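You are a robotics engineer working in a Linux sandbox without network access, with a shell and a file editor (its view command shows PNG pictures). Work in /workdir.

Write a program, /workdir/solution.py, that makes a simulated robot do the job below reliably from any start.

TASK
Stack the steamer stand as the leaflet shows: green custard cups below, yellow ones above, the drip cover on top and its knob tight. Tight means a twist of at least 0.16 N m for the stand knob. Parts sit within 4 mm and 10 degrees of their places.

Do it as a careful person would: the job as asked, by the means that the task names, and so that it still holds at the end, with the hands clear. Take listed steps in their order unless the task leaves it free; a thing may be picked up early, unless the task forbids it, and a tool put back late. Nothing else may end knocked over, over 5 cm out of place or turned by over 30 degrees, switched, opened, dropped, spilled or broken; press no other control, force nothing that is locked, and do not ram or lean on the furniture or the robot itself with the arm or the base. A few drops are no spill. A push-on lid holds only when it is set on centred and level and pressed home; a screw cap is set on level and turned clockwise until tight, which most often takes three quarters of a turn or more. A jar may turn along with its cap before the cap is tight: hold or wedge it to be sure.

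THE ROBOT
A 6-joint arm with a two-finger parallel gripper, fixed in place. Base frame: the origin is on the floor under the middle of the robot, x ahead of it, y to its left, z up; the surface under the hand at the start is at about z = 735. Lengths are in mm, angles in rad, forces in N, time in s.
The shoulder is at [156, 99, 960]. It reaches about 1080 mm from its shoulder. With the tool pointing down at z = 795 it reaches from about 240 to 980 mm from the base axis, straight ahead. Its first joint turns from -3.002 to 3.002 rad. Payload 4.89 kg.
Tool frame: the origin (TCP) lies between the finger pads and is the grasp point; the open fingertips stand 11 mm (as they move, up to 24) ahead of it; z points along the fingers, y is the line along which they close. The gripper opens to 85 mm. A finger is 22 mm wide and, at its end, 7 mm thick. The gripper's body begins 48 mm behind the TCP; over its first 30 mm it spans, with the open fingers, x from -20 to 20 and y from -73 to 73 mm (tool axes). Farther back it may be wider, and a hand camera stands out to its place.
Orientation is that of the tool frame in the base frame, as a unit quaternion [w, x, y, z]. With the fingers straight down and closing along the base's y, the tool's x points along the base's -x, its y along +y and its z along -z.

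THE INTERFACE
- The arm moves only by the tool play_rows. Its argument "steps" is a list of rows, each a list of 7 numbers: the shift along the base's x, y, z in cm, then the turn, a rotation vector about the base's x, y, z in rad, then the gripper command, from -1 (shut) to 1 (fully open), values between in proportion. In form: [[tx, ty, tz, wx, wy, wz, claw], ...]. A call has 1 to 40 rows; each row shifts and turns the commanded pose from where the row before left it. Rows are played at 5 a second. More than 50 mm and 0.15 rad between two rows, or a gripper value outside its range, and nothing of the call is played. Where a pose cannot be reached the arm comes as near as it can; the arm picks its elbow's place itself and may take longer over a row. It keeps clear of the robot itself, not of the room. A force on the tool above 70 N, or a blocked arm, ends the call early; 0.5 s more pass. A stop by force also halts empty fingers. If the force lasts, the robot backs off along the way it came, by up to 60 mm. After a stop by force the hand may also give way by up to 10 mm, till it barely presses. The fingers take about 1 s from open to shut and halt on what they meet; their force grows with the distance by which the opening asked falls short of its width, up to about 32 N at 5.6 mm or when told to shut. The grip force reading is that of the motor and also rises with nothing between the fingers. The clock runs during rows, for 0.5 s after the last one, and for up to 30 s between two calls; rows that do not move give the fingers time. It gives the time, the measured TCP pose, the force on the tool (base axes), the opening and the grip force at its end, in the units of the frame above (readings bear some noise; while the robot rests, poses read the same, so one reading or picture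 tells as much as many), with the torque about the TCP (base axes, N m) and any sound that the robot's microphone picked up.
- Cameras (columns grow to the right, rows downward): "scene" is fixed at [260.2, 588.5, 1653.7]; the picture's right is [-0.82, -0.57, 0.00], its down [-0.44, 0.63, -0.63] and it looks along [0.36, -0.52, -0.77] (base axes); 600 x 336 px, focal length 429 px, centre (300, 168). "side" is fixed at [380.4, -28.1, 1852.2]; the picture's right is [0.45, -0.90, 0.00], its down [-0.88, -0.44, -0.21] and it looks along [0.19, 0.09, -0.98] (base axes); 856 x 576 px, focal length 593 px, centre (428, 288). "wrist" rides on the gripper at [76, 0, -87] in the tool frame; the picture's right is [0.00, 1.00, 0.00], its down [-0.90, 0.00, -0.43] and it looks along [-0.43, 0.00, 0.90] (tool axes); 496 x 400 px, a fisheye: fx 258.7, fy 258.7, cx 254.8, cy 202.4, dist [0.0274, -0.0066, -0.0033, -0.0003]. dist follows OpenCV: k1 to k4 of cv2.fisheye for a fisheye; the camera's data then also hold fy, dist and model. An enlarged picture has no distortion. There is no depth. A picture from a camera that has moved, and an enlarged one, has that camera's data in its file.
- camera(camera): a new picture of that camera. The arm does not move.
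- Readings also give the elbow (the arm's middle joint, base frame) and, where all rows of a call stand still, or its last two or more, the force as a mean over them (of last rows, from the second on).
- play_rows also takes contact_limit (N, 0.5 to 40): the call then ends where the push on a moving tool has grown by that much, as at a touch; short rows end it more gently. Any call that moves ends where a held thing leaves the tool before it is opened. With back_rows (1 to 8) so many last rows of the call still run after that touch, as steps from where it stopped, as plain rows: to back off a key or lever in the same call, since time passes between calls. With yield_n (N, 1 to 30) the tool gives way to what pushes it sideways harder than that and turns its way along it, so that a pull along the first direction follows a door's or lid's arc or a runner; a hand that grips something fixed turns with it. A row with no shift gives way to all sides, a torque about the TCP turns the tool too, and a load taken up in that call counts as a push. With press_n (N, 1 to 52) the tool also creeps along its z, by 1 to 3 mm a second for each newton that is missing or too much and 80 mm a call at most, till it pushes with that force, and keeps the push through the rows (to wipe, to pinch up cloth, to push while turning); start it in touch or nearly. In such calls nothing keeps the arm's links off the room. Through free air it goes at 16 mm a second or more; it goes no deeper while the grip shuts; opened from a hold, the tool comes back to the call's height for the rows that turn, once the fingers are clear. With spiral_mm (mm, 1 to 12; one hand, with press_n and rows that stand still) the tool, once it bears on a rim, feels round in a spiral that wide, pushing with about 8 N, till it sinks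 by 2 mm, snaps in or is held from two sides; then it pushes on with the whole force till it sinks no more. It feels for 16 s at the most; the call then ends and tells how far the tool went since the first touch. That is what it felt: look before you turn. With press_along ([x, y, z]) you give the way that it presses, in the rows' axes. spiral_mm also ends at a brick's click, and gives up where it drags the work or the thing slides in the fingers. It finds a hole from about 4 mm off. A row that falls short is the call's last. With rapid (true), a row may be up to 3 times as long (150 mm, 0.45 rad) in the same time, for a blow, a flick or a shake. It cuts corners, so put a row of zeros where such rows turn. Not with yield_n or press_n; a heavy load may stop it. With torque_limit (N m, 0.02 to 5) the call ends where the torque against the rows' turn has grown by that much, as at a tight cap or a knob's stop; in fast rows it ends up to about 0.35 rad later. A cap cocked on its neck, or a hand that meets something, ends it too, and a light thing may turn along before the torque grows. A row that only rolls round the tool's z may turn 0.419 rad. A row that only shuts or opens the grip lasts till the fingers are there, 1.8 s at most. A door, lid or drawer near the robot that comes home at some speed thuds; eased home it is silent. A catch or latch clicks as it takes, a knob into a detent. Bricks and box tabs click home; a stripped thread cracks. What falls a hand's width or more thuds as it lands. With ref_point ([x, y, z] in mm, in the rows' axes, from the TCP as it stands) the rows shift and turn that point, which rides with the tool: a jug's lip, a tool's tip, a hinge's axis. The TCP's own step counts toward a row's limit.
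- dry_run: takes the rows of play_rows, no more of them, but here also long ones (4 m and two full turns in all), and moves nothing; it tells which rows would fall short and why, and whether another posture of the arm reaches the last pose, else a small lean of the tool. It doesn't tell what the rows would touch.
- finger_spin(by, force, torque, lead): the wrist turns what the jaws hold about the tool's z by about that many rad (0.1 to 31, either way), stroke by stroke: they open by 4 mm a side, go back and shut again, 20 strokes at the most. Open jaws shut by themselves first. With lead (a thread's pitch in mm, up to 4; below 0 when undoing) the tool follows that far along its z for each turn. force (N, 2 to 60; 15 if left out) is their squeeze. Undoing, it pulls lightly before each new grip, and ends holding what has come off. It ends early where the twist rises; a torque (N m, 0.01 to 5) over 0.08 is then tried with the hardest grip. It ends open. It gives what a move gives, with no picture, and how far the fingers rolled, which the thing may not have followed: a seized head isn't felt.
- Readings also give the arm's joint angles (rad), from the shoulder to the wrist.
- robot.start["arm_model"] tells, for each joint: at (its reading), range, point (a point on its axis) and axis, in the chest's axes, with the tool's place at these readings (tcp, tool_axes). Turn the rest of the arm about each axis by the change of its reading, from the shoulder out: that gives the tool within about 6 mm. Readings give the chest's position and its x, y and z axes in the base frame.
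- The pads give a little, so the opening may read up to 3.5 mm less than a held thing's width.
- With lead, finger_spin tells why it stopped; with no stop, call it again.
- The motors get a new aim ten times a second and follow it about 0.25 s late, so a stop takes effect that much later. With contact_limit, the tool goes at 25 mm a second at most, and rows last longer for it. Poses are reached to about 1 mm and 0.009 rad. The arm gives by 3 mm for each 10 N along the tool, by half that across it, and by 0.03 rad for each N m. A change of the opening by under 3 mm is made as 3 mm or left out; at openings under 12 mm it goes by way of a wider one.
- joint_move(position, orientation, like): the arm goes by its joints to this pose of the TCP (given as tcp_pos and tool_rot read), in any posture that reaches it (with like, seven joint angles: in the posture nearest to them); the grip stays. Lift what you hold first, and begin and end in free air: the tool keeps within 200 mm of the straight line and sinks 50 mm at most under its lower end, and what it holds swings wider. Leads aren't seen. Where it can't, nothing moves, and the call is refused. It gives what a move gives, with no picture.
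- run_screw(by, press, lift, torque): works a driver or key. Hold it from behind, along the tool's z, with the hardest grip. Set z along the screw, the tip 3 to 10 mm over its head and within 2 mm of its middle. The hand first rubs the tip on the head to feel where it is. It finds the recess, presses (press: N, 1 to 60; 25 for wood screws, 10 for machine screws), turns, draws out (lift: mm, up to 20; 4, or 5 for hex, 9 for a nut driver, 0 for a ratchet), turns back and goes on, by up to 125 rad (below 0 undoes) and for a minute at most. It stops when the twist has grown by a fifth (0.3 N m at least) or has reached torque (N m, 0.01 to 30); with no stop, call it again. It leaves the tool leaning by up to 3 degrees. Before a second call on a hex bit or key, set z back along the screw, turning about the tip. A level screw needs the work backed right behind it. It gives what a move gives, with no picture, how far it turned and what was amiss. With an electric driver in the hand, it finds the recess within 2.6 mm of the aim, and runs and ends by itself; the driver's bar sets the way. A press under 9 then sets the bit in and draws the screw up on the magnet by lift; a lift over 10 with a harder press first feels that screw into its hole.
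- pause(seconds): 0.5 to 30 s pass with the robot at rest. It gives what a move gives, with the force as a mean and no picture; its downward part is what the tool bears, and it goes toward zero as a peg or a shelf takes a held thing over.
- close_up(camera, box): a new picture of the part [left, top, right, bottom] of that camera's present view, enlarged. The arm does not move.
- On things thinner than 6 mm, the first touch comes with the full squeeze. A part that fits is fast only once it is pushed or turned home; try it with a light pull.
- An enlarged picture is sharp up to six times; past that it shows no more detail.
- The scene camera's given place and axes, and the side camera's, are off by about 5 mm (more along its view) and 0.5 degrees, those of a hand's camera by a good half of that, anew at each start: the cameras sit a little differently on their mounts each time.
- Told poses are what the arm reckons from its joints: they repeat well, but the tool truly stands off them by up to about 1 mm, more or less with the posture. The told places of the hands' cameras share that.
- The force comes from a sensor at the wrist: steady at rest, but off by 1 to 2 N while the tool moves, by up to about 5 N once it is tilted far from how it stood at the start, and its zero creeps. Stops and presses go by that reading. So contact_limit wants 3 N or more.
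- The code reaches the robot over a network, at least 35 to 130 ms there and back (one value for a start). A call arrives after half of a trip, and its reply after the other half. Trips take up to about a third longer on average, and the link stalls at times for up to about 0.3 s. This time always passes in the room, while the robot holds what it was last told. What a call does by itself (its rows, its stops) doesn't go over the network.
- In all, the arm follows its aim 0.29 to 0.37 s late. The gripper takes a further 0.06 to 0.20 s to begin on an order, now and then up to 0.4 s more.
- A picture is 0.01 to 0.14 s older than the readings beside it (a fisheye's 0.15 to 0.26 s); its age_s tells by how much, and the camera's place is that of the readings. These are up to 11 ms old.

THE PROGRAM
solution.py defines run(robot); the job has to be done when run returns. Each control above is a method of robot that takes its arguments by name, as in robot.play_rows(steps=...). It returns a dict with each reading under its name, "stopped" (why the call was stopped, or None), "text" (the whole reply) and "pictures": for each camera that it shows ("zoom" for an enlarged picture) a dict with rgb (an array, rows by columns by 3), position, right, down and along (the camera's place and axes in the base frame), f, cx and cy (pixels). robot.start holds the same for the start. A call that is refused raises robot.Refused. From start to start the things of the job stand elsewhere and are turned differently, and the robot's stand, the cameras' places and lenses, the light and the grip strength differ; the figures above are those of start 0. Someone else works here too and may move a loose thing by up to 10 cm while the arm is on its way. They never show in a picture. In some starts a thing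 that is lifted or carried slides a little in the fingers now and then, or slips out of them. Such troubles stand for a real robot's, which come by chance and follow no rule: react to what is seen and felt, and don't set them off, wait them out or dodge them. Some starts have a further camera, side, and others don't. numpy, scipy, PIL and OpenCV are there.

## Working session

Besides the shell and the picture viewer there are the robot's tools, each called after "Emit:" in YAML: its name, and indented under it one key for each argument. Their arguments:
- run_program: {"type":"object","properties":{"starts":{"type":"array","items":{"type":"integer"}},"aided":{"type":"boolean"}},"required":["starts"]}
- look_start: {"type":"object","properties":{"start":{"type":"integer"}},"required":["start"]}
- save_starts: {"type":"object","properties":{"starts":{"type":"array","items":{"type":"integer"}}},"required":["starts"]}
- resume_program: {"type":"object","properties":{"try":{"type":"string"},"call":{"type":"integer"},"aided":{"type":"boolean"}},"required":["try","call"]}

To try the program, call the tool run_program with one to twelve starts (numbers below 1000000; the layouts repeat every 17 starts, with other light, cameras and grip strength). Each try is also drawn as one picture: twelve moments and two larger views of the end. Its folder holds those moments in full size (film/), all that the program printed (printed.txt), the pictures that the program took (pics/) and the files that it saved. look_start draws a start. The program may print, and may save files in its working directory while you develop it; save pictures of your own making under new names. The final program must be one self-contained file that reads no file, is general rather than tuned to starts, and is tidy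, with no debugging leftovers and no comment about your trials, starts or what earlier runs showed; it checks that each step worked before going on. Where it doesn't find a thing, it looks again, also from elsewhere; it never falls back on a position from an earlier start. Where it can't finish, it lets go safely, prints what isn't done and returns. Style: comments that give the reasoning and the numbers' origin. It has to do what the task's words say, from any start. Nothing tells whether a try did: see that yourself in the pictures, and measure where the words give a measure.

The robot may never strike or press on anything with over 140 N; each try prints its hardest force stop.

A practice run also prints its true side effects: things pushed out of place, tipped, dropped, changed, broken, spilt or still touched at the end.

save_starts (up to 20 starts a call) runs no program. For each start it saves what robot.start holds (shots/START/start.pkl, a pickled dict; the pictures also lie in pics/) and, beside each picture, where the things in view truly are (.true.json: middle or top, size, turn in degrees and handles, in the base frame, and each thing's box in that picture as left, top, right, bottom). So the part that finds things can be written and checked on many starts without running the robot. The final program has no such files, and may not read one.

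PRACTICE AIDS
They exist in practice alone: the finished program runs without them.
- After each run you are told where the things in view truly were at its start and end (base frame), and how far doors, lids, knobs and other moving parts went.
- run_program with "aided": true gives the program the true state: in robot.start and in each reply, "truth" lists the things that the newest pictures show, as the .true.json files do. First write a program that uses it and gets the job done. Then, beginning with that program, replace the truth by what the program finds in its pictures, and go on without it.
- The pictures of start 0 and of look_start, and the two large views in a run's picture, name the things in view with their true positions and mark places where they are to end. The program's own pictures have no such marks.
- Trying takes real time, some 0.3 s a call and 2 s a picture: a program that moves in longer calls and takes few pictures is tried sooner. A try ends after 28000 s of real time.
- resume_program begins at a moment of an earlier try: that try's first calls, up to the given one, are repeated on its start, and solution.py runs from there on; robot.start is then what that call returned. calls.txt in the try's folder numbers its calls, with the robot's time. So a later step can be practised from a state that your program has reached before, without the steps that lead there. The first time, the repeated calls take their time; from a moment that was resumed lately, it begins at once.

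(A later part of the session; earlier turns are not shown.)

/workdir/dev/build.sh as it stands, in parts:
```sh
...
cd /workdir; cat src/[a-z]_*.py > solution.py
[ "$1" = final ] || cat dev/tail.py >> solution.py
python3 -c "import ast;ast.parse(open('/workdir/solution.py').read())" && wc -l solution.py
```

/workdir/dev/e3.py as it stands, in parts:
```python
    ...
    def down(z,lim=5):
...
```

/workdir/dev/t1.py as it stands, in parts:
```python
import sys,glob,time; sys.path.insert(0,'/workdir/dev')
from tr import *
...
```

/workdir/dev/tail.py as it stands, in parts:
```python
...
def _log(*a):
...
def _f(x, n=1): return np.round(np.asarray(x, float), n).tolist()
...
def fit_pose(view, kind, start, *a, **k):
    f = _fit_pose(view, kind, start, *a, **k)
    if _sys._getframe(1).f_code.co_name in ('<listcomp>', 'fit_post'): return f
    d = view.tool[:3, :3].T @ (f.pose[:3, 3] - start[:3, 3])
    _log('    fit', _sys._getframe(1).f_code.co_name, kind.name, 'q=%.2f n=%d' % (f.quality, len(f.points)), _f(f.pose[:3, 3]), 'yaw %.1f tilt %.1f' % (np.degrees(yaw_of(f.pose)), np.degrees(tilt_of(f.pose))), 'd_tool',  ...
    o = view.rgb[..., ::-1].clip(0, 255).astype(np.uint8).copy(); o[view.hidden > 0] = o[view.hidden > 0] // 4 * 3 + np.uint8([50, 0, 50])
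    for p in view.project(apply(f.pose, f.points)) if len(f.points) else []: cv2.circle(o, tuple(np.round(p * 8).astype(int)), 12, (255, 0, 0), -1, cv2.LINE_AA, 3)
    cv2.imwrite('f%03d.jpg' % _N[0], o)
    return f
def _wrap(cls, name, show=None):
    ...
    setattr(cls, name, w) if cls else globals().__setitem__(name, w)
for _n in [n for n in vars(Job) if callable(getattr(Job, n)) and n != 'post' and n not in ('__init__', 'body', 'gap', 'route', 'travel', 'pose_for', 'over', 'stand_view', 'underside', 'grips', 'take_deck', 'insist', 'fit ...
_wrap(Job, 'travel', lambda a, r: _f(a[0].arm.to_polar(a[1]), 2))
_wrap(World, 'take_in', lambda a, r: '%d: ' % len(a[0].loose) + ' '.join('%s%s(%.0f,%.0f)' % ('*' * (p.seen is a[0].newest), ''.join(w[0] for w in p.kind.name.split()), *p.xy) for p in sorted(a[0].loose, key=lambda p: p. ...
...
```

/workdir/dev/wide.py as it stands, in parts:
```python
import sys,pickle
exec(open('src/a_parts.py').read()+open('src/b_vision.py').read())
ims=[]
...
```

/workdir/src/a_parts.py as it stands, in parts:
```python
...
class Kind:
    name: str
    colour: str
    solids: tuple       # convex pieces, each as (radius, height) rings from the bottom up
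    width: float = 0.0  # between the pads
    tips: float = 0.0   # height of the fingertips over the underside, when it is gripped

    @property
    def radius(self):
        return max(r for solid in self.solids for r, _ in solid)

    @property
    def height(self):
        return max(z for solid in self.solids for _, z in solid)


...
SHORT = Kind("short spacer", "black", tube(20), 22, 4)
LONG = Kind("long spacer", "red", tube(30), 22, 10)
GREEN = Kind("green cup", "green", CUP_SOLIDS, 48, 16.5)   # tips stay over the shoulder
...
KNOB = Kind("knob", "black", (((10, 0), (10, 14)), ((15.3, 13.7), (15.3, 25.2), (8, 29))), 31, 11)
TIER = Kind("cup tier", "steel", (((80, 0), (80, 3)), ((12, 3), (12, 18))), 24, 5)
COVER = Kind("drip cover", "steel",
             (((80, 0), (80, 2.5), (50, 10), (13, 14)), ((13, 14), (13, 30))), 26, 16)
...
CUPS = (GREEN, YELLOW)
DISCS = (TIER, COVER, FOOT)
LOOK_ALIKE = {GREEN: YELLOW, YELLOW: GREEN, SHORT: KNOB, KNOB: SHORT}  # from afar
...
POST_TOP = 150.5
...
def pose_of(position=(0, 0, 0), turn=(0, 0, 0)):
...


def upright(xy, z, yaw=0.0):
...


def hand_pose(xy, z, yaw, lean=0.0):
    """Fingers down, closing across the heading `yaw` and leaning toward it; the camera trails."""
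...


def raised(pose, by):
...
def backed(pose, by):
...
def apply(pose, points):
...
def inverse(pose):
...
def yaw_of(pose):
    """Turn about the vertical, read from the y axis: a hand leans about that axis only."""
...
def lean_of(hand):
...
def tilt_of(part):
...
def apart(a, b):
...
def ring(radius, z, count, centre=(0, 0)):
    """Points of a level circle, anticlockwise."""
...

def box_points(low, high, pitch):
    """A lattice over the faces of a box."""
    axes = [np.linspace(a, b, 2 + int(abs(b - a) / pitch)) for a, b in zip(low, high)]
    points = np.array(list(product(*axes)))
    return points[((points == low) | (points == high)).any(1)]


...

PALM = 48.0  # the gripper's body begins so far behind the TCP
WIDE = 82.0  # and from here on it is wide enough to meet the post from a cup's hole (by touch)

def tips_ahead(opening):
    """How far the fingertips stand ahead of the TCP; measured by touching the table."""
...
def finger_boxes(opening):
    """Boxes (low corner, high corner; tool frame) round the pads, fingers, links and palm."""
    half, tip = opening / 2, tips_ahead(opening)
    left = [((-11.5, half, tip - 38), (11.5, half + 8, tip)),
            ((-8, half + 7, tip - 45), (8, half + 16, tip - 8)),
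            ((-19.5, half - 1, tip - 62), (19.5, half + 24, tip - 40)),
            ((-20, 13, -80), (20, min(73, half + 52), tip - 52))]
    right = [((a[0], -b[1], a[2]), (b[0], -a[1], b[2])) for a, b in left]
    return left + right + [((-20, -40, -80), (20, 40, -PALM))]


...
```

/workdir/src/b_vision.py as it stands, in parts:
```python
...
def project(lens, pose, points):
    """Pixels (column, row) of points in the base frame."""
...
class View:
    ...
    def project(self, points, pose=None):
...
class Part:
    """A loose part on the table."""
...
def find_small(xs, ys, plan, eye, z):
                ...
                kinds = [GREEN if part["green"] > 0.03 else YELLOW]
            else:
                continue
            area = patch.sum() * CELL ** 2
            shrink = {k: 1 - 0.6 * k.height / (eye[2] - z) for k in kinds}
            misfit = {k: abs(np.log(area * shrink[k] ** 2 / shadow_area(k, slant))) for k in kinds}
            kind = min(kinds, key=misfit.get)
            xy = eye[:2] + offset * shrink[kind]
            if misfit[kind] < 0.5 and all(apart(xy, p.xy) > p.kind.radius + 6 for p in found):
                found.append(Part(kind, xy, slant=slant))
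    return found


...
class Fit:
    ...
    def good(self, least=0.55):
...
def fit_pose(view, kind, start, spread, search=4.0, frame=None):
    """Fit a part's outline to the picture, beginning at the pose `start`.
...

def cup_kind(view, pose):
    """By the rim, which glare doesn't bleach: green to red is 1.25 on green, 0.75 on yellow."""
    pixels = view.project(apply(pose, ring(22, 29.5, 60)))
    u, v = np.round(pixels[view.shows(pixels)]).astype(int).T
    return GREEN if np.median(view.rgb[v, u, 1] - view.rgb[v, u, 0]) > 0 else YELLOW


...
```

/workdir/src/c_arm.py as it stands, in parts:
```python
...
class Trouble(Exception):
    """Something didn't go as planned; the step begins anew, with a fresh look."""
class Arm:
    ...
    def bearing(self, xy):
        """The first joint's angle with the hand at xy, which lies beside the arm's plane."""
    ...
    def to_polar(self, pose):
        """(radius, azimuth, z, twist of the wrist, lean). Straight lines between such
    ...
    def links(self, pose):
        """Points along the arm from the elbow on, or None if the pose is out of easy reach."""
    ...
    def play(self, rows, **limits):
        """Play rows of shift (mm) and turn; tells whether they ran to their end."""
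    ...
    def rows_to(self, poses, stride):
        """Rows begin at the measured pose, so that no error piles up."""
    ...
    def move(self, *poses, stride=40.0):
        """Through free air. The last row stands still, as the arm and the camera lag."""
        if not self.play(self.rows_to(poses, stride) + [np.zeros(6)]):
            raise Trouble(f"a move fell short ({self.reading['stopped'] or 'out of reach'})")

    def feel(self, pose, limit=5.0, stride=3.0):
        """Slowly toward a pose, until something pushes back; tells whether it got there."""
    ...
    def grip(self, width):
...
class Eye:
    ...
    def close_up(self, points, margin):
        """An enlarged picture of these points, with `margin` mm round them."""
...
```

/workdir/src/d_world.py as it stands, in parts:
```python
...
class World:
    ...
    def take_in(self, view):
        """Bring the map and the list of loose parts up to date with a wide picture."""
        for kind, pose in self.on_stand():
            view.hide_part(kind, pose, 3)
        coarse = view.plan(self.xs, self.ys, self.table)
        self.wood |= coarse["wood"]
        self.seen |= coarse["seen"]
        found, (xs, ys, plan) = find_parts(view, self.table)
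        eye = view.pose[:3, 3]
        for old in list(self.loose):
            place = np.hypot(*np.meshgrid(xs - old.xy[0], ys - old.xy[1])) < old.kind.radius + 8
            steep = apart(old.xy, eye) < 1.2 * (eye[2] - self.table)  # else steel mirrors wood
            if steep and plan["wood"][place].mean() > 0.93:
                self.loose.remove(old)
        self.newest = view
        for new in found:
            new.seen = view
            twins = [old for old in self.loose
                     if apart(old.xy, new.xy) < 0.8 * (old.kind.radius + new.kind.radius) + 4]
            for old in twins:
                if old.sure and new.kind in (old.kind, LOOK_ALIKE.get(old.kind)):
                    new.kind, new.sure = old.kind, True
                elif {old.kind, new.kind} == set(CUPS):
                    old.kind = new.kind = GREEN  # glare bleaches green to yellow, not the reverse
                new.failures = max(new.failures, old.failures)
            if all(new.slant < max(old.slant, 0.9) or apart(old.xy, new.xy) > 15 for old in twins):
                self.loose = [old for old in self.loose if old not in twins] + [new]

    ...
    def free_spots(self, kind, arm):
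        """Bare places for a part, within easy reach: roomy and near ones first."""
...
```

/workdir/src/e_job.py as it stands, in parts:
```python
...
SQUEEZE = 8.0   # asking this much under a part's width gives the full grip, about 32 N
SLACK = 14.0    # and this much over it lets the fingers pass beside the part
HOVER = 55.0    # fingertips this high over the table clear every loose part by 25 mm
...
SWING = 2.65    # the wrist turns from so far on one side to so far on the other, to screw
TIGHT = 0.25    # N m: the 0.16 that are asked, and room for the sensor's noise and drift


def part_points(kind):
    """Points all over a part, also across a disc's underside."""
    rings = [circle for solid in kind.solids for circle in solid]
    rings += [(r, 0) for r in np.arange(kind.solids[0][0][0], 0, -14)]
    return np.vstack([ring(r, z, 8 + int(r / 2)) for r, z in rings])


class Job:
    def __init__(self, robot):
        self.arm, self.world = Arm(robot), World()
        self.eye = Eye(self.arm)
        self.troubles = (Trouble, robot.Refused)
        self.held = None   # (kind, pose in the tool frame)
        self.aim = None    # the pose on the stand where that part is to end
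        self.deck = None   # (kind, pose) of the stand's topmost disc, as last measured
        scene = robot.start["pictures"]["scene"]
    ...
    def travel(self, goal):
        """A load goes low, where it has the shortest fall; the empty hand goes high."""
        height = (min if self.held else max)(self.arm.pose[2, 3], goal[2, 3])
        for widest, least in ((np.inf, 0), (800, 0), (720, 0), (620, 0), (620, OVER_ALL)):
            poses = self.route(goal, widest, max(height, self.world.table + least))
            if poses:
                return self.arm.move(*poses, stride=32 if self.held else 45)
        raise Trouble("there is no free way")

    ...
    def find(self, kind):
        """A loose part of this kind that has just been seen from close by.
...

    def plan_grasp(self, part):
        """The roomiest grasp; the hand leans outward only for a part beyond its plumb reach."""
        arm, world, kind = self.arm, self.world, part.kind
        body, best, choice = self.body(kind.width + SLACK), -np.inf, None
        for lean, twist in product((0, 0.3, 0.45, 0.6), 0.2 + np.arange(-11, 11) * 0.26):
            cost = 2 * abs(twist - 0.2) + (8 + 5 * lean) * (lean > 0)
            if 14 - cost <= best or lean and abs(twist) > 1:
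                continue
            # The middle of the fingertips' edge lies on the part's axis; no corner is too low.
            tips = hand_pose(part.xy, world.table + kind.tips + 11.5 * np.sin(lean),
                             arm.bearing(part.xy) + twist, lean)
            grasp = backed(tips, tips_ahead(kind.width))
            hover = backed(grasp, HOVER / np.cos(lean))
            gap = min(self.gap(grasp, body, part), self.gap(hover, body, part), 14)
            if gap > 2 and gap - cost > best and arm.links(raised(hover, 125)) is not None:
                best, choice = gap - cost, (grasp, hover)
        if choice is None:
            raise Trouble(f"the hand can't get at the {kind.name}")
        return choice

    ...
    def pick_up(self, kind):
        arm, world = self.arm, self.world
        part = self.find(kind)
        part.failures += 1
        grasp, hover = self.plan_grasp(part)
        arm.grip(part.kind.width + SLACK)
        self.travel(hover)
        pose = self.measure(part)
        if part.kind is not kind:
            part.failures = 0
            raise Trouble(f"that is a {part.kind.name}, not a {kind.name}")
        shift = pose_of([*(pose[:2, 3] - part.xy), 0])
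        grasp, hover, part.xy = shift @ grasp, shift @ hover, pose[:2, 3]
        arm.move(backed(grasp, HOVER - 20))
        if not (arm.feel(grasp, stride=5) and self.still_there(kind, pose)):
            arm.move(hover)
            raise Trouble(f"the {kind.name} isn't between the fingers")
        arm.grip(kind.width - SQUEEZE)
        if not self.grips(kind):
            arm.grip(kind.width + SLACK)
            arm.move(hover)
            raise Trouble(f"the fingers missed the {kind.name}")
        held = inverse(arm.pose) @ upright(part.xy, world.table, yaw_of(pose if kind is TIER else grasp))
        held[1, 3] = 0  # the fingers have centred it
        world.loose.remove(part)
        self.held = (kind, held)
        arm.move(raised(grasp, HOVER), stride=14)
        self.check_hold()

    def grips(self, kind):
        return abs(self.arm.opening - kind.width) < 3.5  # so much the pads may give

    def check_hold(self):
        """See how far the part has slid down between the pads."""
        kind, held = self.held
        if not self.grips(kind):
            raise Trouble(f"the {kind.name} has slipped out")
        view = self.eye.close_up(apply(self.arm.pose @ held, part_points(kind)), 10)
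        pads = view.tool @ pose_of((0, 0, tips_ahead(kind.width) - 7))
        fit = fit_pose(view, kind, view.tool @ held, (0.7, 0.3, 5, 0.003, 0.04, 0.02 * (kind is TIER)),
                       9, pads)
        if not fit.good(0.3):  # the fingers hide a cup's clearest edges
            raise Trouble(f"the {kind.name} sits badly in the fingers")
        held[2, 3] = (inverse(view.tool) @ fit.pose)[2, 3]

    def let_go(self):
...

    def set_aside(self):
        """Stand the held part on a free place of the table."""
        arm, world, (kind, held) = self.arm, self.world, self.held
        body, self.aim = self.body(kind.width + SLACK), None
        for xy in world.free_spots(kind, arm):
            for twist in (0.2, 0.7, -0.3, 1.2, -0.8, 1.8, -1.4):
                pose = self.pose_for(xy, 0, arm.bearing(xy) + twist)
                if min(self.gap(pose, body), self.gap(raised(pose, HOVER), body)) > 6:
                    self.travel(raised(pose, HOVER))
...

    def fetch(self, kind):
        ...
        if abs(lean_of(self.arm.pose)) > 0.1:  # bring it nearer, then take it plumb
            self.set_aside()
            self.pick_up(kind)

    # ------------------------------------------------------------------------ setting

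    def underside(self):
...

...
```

View /workdir/v/m.png

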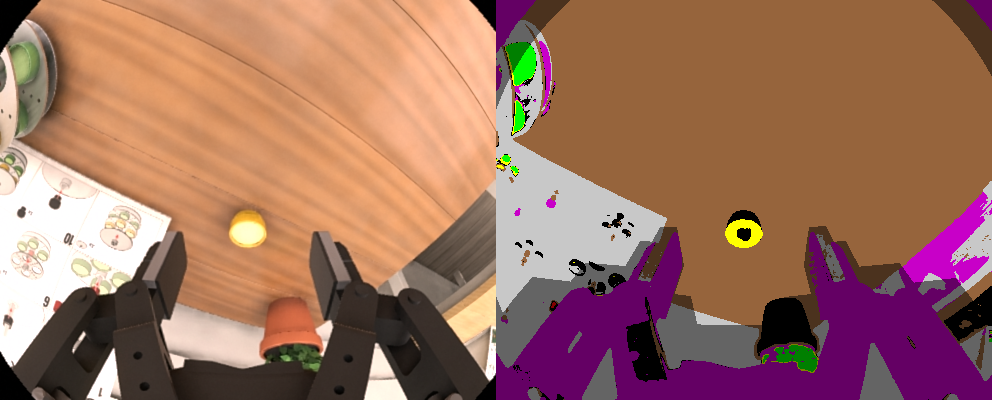

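```bash
cd /workdir && cat > dev/ed.py <<'E'
def sub(path, old, new):
    path='/workdir/'+path; s=open(path).read(); assert s.count(old)==1,(path,old,s.count(old)); open(path,'w').write(s.replace(old,new))
def between(path, start, end, new):
    path='/workdir/'+path; s=open(path).read(); assert s.count(start)==1,(path,start,s.count(start)); i=s.index(start); j=s.index(end,i); open(path,'w').write(s[:i]+new+s[j:])
A,B,C,D,E,T='src/a_parts.py','src/b_vision.py','src/c_arm.py','src/d_world.py','src/e_job.py','dev/tail.py'
E
python3 - <<'EOF'
import sys; sys.path.insert(0,'/workdir/dev')
from ed import *
# parts
sub(A,'''    @property
    def radius(self):''','''    @property
    def waist(self):
        """Height of the middle of its topmost piece, which is the one that is gripped."""
        return np.mean([z for r, z in self.solids[-1] if r > 0.48 * self.width])

    @property
    def radius(self):''')
sub(A,'''def box_points(low, high, pitch):''','''def part_points(kind):
    """Points all over a part, also across a disc's underside."""
    rings = [circle for solid in kind.solids for circle in solid]
    rings += [(r, 0) for r in np.arange(kind.solids[0][0][0], 0, -14)]
    return np.vstack([ring(r, z, 16 + int(r / 2)) for r, z in rings])


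def rested(kind, pose, xy, z):
    """The shift that brings a part's middle over xy and its lowest point to the height z."""
    middle, lowest = apply(pose, (0, 0, kind.height / 2)), apply(pose, part_points(kind))[:, 2].min()
    return pose_of((xy[0] - middle[0], xy[1] - middle[1], z - lowest))


def box_points(low, high, pitch):''')
between(E,'def part_points(kind):','class Job:','')
sub(A,'''[z for r, z in self.solids[-1] if r > 0.48 * self.width])''','''[z for r, z in self.solids[-1] if r > 0.49 * self.width])''')
# vision
sub(B,'''            if misfit[kind] < 0.5 and all(''','''            allowed = 0.5 if kind.colour == "black" else 0.75  # it may have fallen over
            if misfit[kind] < allowed and all(''')
sub(B,'''def cup_kind(view, pose):
    """By the rim, which glare doesn't bleach: green to red is 1.25 on green, 0.75 on yellow."""
    pixels = view.project(apply(pose, ring(22, 29.5, 60)))
''','''def fit_standing(view, kind, rough):
    return fit_pose(view, kind, rough, (6, 6, 0.7, 0, 0, 0.1 * (kind is TIER)), 8)


def fit_fallen(view, kind, rough):
    """A part that was dropped may lie any way up, on the table or on something else."""
    turns = [np.eye(4)]
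    if kind not in DISCS:
        turns += [upright((0, 0), 0, top) @ pose_of(turn=(0, np.pi / 2, 0))
                  for top in np.arange(16) * np.pi / 8] + [pose_of(turn=(0, np.pi, 0))]
    fits = []
    for (height, leeway), turn in product(((0, 0.7), (8, 8)), turns):
        pose = rested(kind, rough @ turn, rough[:2, 3], rough[2, 3] + height) @ rough @ turn
        middle = pose_of(apply(pose, (0, 0, kind.height / 2)))
        fit = fit_pose(view, kind, pose, (6, 6, leeway, 0.15, 0.15, 0.2), 10, middle)
        fits.append((fit.quality - 0.1 * (height > 0), fit))  # more freedom always fits better
    return max(fits, key=lambda pair: pair[0])[1]


def cup_kind(view, pose):
    """By the edge that is uppermost, which glare doesn't bleach: the ratio of green to red
    is 1.25 on a green cup and 0.75 on a yellow one."""
    points = apply(pose, np.vstack([ring(22, 29.5, 60), ring(19, 1, 60)]))
    pixels = view.project(points[points[:, 2].argsort()[-60:]])
''')
# arm
sub(C,'''        """Through free air. The last row stands still, as the arm and the camera lag."""
        if not self.play(self.rows_to(poses, stride) + [np.zeros(6)]):''','''        """Through free air. The last rows stand still: the arm lags, and a picture is old."""
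        if not self.play(self.rows_to(poses, stride) + [np.zeros(6)] * 3):''')
# world
sub(D,'''                new.failures = max(new.failures, old.failures)
''','''                new.failures, old.seen = max(new.failures, old.failures), view
''')
# job
sub(E,'stride=32 if self.held else 45','stride=20 if self.held else 45')
sub(E,'''"""A load goes low, where it has the shortest fall; the empty hand goes high."""''','''"""A load goes gently and low, where it has the shortest fall; the empty hand goes high."""''')
between(E,'    def plan_grasp(self, part):','    def grips(self, kind):','''    def standing_grasps(self, kind, pose):
        """Each as (cost, pose of the fingertips, lean for setting the part down again).
        The hand leans outward only for a part beyond its plumb reach."""
        xy = pose[:2, 3]
        for lean, twist in product((0, 0.3, 0.45, 0.6), 0.2 + np.arange(-11, 11) * 0.26):
            if not lean or abs(twist) < 1:
                z = pose[2, 3] + kind.tips + FINGER_HALF * np.sin(lean)  # no corner is too low
                yield (2 * abs(twist - 0.2) + (8 + 5 * lean) * (lean > 0),
                       hand_pose(xy, z, self.arm.bearing(xy) + twist, lean), lean)

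    def fallen_grasps(self, kind, pose):
        """The same for a part that doesn't stand. The fingers close across its axis, and the
        hand goes from one lean to the other, which turns it by RIGHTING toward upright:
        from its side it then drops onto its foot, from its head onto its side. Where there
        is no room for that, it is only carried to a better place."""
        tilt, top = tilt_of(pose), np.arctan2(pose[1, 2], pose[0, 2])
        if kind in DISCS:  # it leans on something; the fingers go along its axis
            for sense in (-1, 1):
                x, y, z = apply(pose, (0, 0, kind.tips))
                yield 0, hand_pose((x, y), z, top + np.pi * (sense < 0), -sense * tilt), 0
            return
        ways = 16 if tilt > 2.9 else 2 if kind in (SHORT, LONG) else 1  # spacers have two tops
        x, y, z = apply(pose, (0, 0, kind.waist))
        for way, sense, turn, lean in product(range(ways), (-1, 1), (min(tilt, RIGHTING), 0),
                                              np.linspace(*LEANS, 9)):
            yaw, later = top + 2 * np.pi * way / ways + np.pi * (sense < 0), lean + sense * turn
            tips = hand_pose((x, y), z, yaw, lean)
            # The fingertips reach past the axis as far as the table allows, now and later.
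            points, depth = apply(inverse(tips) @ pose, part_points(kind)), 6
            for angle in (lean, later):
                below = -apply(hand_pose((0, 0), 0, 0, angle), points)[:, 2].min()
                depth = min(depth, (below - 2.5 - FINGER_HALF * abs(np.sin(angle))) / np.cos(angle))
            if depth > 0 and LEANS[0] <= later <= LEANS[1]:
                yield 10 * (turn == 0) + abs(lean) + (6 - depth) / 2, backed(tips, -depth), later

    def plan_grasp(self, part, pose):
        """The roomiest grasp, the pose to come from, and the lean for setting the part down."""
        kind, best, choice = part.kind, -np.inf, None
        body = self.body(kind.width + SLACK)
        grasps = self.standing_grasps if tilt_of(pose) < 0.1 else self.fallen_grasps
        for cost, tips, later in sorted(grasps(kind, pose), key=lambda grasp: grasp[0]):
            if 14 - cost <= best:
                break
            grasp = backed(tips, tips_ahead(kind.width))
            way = [backed(grasp, back / np.cos(lean_of(grasp))) for back in (0, HOVER / 2, HOVER)]
            gap = min([14] + [self.gap(place, body, part) for place in way])
            if gap > 1.5 and gap - cost > best and self.arm.links(raised(way[-1], 125)) is not None:
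                best, choice = gap - cost, (grasp, way[-1], later)
        if choice is None:
            raise Trouble(f"the hand can't get at the {kind.name}")
        return choice

    def measure(self, part, rough):
        """The exact pose of a loose part, and whether it stands on the table as it should.
        This also settles its kind."""
        view = self.eye.close_up(apply(rough, part_points(part.kind)), 16)
        kinds = [kind for kind in (part.kind, LOOK_ALIKE.get(part.kind)) if kind]
        for fitter, kind in product((fit_standing, fit_fallen), kinds):
            fit = fitter(view, kind, rough)
            # A cup's wall, a third of its outline, may mirror the table and show no edge.
            if fit.good(0.7) if kind not in CUPS else fit.good() and cup_kind(view, fit.pose) is kind:
                part.kind, part.sure = kind, True
                part.xy = apply(fit.pose, (0, 0, kind.height / 2))[:2]
                return fit.pose, fitter is fit_standing
        raise Trouble(f"the {part.kind.name} isn't as it was seen")

    def still_there(self, kind, pose):
        view = self.eye.close_up(apply(pose, part_points(kind)), 10)
        fit = fit_pose(view, kind, pose, (3, 3, 0.7, 0, 0, 0), 5)
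        return fit.good(0.35) and apart(fit.pose[:2, 3], pose[:2, 3]) < 2

    def pick_up(self, kind):
        """Lift a part. Tells the lean to set it down with, or None if it's fit to be stacked."""
        arm, world = self.arm, self.world
        part = self.find(kind)
        part.failures += 1
        rough = upright(part.xy, world.table, part.yaw)
        grasp, hover, later = self.plan_grasp(part, rough)
        arm.grip(part.kind.width + SLACK)
        self.travel(hover)
        pose, stands = self.measure(part, rough)
        if part.kind is not kind:
            part.failures = 0
            raise Trouble(f"that is a {part.kind.name}, not a {kind.name}")
        if stands:
            grasp, hover = (pose_of(pose[:3, 3] - rough[:3, 3]) @ place for place in (grasp, hover))
        else:
            grasp, hover, later = self.plan_grasp(part, pose)
            self.travel(hover)
        arm.move(backed(hover, -20))
        arm.feel(grasp, stride=5)
        if np.linalg.norm((arm.pose - grasp)[:3, 3]) > 3 or not self.still_there(kind, pose):
            arm.move(hover)
            raise Trouble(f"the {kind.name} isn't between the fingers")
        arm.grip(kind.width - SQUEEZE)
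        if not self.grips(kind):
            arm.grip(kind.width + SLACK)
            arm.move(hover)
            raise Trouble(f"the fingers missed the {kind.name}")
        held = inverse(arm.pose) @ pose
        held[1, 3] -= apply(held, (0, 0, kind.waist))[1]  # the fingers have centred it
        world.loose.remove(part)
        self.held = (kind, held)
        arm.move(raised(grasp, HOVER), stride=14)
        self.check_hold()
        return None if stands and not later else later

''')
between(E,'        pads = view.tool @ pose_of','        if not fit.good(0.3)','''        fit = fit_pose(view, kind, view.tool @ held, (0.4, 0.3, 5, 0, 0, 0), 8, view.tool)
''')
between(E,'    def set_aside(self):','    # ------------------------------------------------------------------------ setting','''    def set_aside(self, lean):
        """Put the held part down on a free place of the table, with the hand at this lean."""
        arm, world, (kind, held) = self.arm, self.world, self.held
        body, self.aim = self.body(kind.width + SLACK), None
        for xy in world.free_spots(kind, arm):
            for twist in sorted(0.2 + np.arange(-5, 6) * 0.5, key=abs):
                pose = hand_pose(xy, 0, arm.bearing(xy) + twist, lean)
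                pose = rested(kind, pose @ held, xy, world.table) @ pose
                above, away = raised(pose, HOVER), backed(pose, HOVER / np.cos(lean))
                if all(self.gap(place, body) > 6 for place in (pose, above, away)):
                    self.travel(above)
                    arm.move(raised(pose, 20))
                    arm.feel(raised(pose, -8), limit=4)
                    world.loose.append(Part(kind, xy, yaw_of(pose @ held), sure=True))
                    self.let_go()
                    return arm.move(away, stride=20)
        raise Trouble("there is no free place on the table")

    def fetch(self, kind):
        """Take a part plumb; if it is too far away or has fallen over, that is mended first."""
        for _ in range(6):
            lean = self.pick_up(kind)
            if lean is None:
                return
            self.set_aside(lean)
        raise Trouble(f"the {kind.name} doesn't stand up")

''')
sub(E,'''            self.set_aside()
        elif self.held or''','''            self.set_aside(lean_of(self.arm.pose))
        elif self.held or''')
sub(E,'''TIGHT = 0.25 ''','''LEANS = (-0.9, 0.7)  # beyond these, the plug or the camera comes within 18 mm of the table
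RIGHTING = 1.39      # leaves a lying part 10 degrees from upright; 31 would tip the knob back
TIGHT = 0.25 ''')
sub(A,'''PALM = 48.0  # the gripper's body begins so far behind the TCP
''','''FINGER_HALF = 11.5
PALM = 48.0  # the gripper's body begins so far behind the TCP
''')
sub(A,'((-11.5, half, tip - 38), (11.5, half + 8, tip))','((-FINGER_HALF, half, tip - 38), (FINGER_HALF, half + 8, tip))')
sub(E,'''        self.check_hold()
        if not touched or self.underside() > POST_TOP - 2:
''','''        if not touched or self.underside() > POST_TOP + 3:
''')
sub(T,"'take_deck', 'insist',","'take_deck', 'standing_grasps', 'fallen_grasps', 'insist',")
sub(T,"in ('<listcomp>', 'fit_post'): return f","in ('<listcomp>', 'fit_post', 'fit_fallen'): return f\n    return _note(view, kind, start, f, _sys._getframe(1).f_code.co_name)\n_fit_fallen = fit_fallen\ndef fit_fallen(view, kind, rough): return _note(view, kind, rough, _fit_fallen(view, kind, rough), 'FALLEN')\ndef _note(view, kind, start, f, who):")
sub(T,"_log('    fit', _sys._getframe(1).f_code.co_name, kind.name, 'q=%.2f n=%d' % (f.quality, len(f.points)), _f(f.pose[:3, 3]),","_log('    fit', who, kind.name, 'q=%.2f n=%d' % (f.quality, len(f.points)), _f(f.pose[:3, 3] if who != 'FALLEN' else apply(f.pose, (0, 0, kind.height / 2))),")
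sub(T,"_wrap(Job, 'travel',","_wrap(Job, 'plan_grasp', lambda a, r: (_f(a[0].arm.to_polar(r[0]), 2), 'later', _f(r[2], 2)))\n_wrap(Job, 'travel',")
EOF
cat > dev/drops.py <<'E'

# emulated drops (development only)
_R = [None]; _DROPPED = set(); _check = Job.pick_up
def _pick(s, kind):
    r = _check(s, kind)
    if _R[0] is None: _R[0] = np.random.default_rng(int(abs(s.arm.robot.start['pictures']['scene']['position'][0]) * 10) + SEED)
    R, n = _R[0], len(s.world.stack)
    if r is None and n not in _DROPPED and R.random() < SHARE.get(kind.name, 0.4):
        _DROPPED.add(n); arm = s.arm
        way = s.post - arm.pose[:2, 3]; way = way / np.linalg.norm(way)
        lean = 0 if kind in DISCS else R.uniform(-0.8, 0.6) * TUMBLE
        count = int(min(R.uniform(1, 8), (apart(s.post, arm.pose[:2, 3]) - 170) / 20).clip(1) if False else max(1, min(R.uniform(1, 8), (apart(s.post, arm.pose[:2, 3]) - 190) / 20)))
        if lean: arm.move(raised(arm.pose @ pose_of(turn=(0, -lean, 0)), 15))
        c, o = arm.claw, (kind.width + 5) / 42.5 - 1
        rows = [[way[0] * 2, way[1] * 2, 0, 0, 0, 0, c if i < count - 1 else o] for i in range(count + 2)] + [[0] * 6 + [o]] * 2
        arm.reading = arm.robot.play_rows(steps=[[float(x) for x in row] for row in rows]); arm.grip(kind.width - SQUEEZE)
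        _log('!! DROPPED', kind.name, 'lean %.1f' % lean)
        raise Trouble('drop')
    return r
Job.pick_up = _pick
import builtins as _b
def print(*a):
    if 'anew' in a[0]: _log(*a)
    else: _b.print(*a)
E
cat > dev/bd.sh <<'E'
#!/bin/sh
# build with emulated drops: bd.sh seed tumble
cd /workdir; dev/build.sh; echo "SEED=$1; TUMBLE=$2; SHARE={'knob':1,'short spacer':0.6,'long spacer':0.8,'green cup':0.5,'yellow cup':0.3,'cup tier':0.5,'drip cover':0.6}" >> solution.py; cat dev/drops.py >> solution.py
E
chmod +x dev/bd.sh; dev/bd.sh 1 1.0; python3 - <<'E'
exec(open('/workdir/src/a_parts.py').read())
for k in (SHORT,LONG,GREEN,KNOB,TIER,COVER): print(k.name,k.waist)
E
```

```text
1587 solution.py
short spacer 10.0
long spacer 15.0
green cup 21.65
knob 19.45
cup tier 10.5
drip cover 22.0
```

```bash
cd /workdir && ls && wc -l src/*.py solution.py && cat dev/build.sh dev/bd.sh dev/drops.py
```

```text
dev
pics
runs
shots
solution.py
src
src_008
start0
v
   207 src/a_parts.py
   454 src/b_vision.py
   153 src/c_arm.py
    89 src/d_world.py
   610 src/e_job.py
  1612 solution.py
  3125 total
#!/bin/sh
cd /workdir; cat src/[a-z]_*.py > solution.py
[ "$1" = final ] || cat dev/tail.py >> solution.py
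python3 -c "import ast;ast.parse(open('/workdir/solution.py').read())" && wc -l solution.py
#!/bin/sh
# build with emulated drops: bd.sh seed tumble
cd /workdir; dev/build.sh; echo "SEED=$1; TUMBLE=$2; SHARE={'knob':1,'short spacer':0.6,'long spacer':0.8,'green cup':0.5,'yellow cup':0.3,'cup tier':0.5,'drip cover':0.6}" >> solution.py; cat dev/drops.py >> solution.py

# emulated drops (development only)
_R = [None]; _DROPPED = set(); _check = Job.pick_up
def _pick(s, kind):
    r = _check(s, kind)
    if _R[0] is None: _R[0] = np.random.default_rng(int(abs(s.arm.robot.start['pictures']['scene']['position'][0]) * 10) + SEED)
    R, n = _R[0], len(s.world.stack)
    if r is None and n not in _DROPPED and R.random() < SHARE.get(kind.name, 0.4):
        _DROPPED.add(n); arm = s.arm
        way = s.post - arm.pose[:2, 3]; way = way / np.linalg.norm(way)
        lean = 0 if kind in DISCS else R.uniform(-0.8, 0.6) * TUMBLE
        count = int(min(R.uniform(1, 8), (apart(s.post, arm.pose[:2, 3]) - 170) / 20).clip(1) if False else max(1, min(R.uniform(1, 8), (apart(s.post, arm.pose[:2, 3]) - 190) / 20)))
        if lean: arm.move(raised(arm.pose @ pose_of(turn=(0, -lean, 0)), 15))
        c, o = arm.claw, (kind.width + 5) / 42.5 - 1
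        rows = [[way[0] * 2, way[1] * 2, 0, 0, 0, 0, c if i < count - 1 else o] for i in range(count + 2)] + [[0] * 6 + [o]] * 2
        arm.reading = arm.robot.play_rows(steps=[[float(x) for x in row] for row in rows]); arm.grip(kind.width - SQUEEZE)
        _log('!! DROPPED', kind.name, 'lean %.1f' % lean)
        raise Trouble('drop')
    return r
Job.pick_up = _pick
import builtins as _b
def print(*a):
    if 'anew' in a[0]: _log(*a)
    else: _b.print(*a)
```

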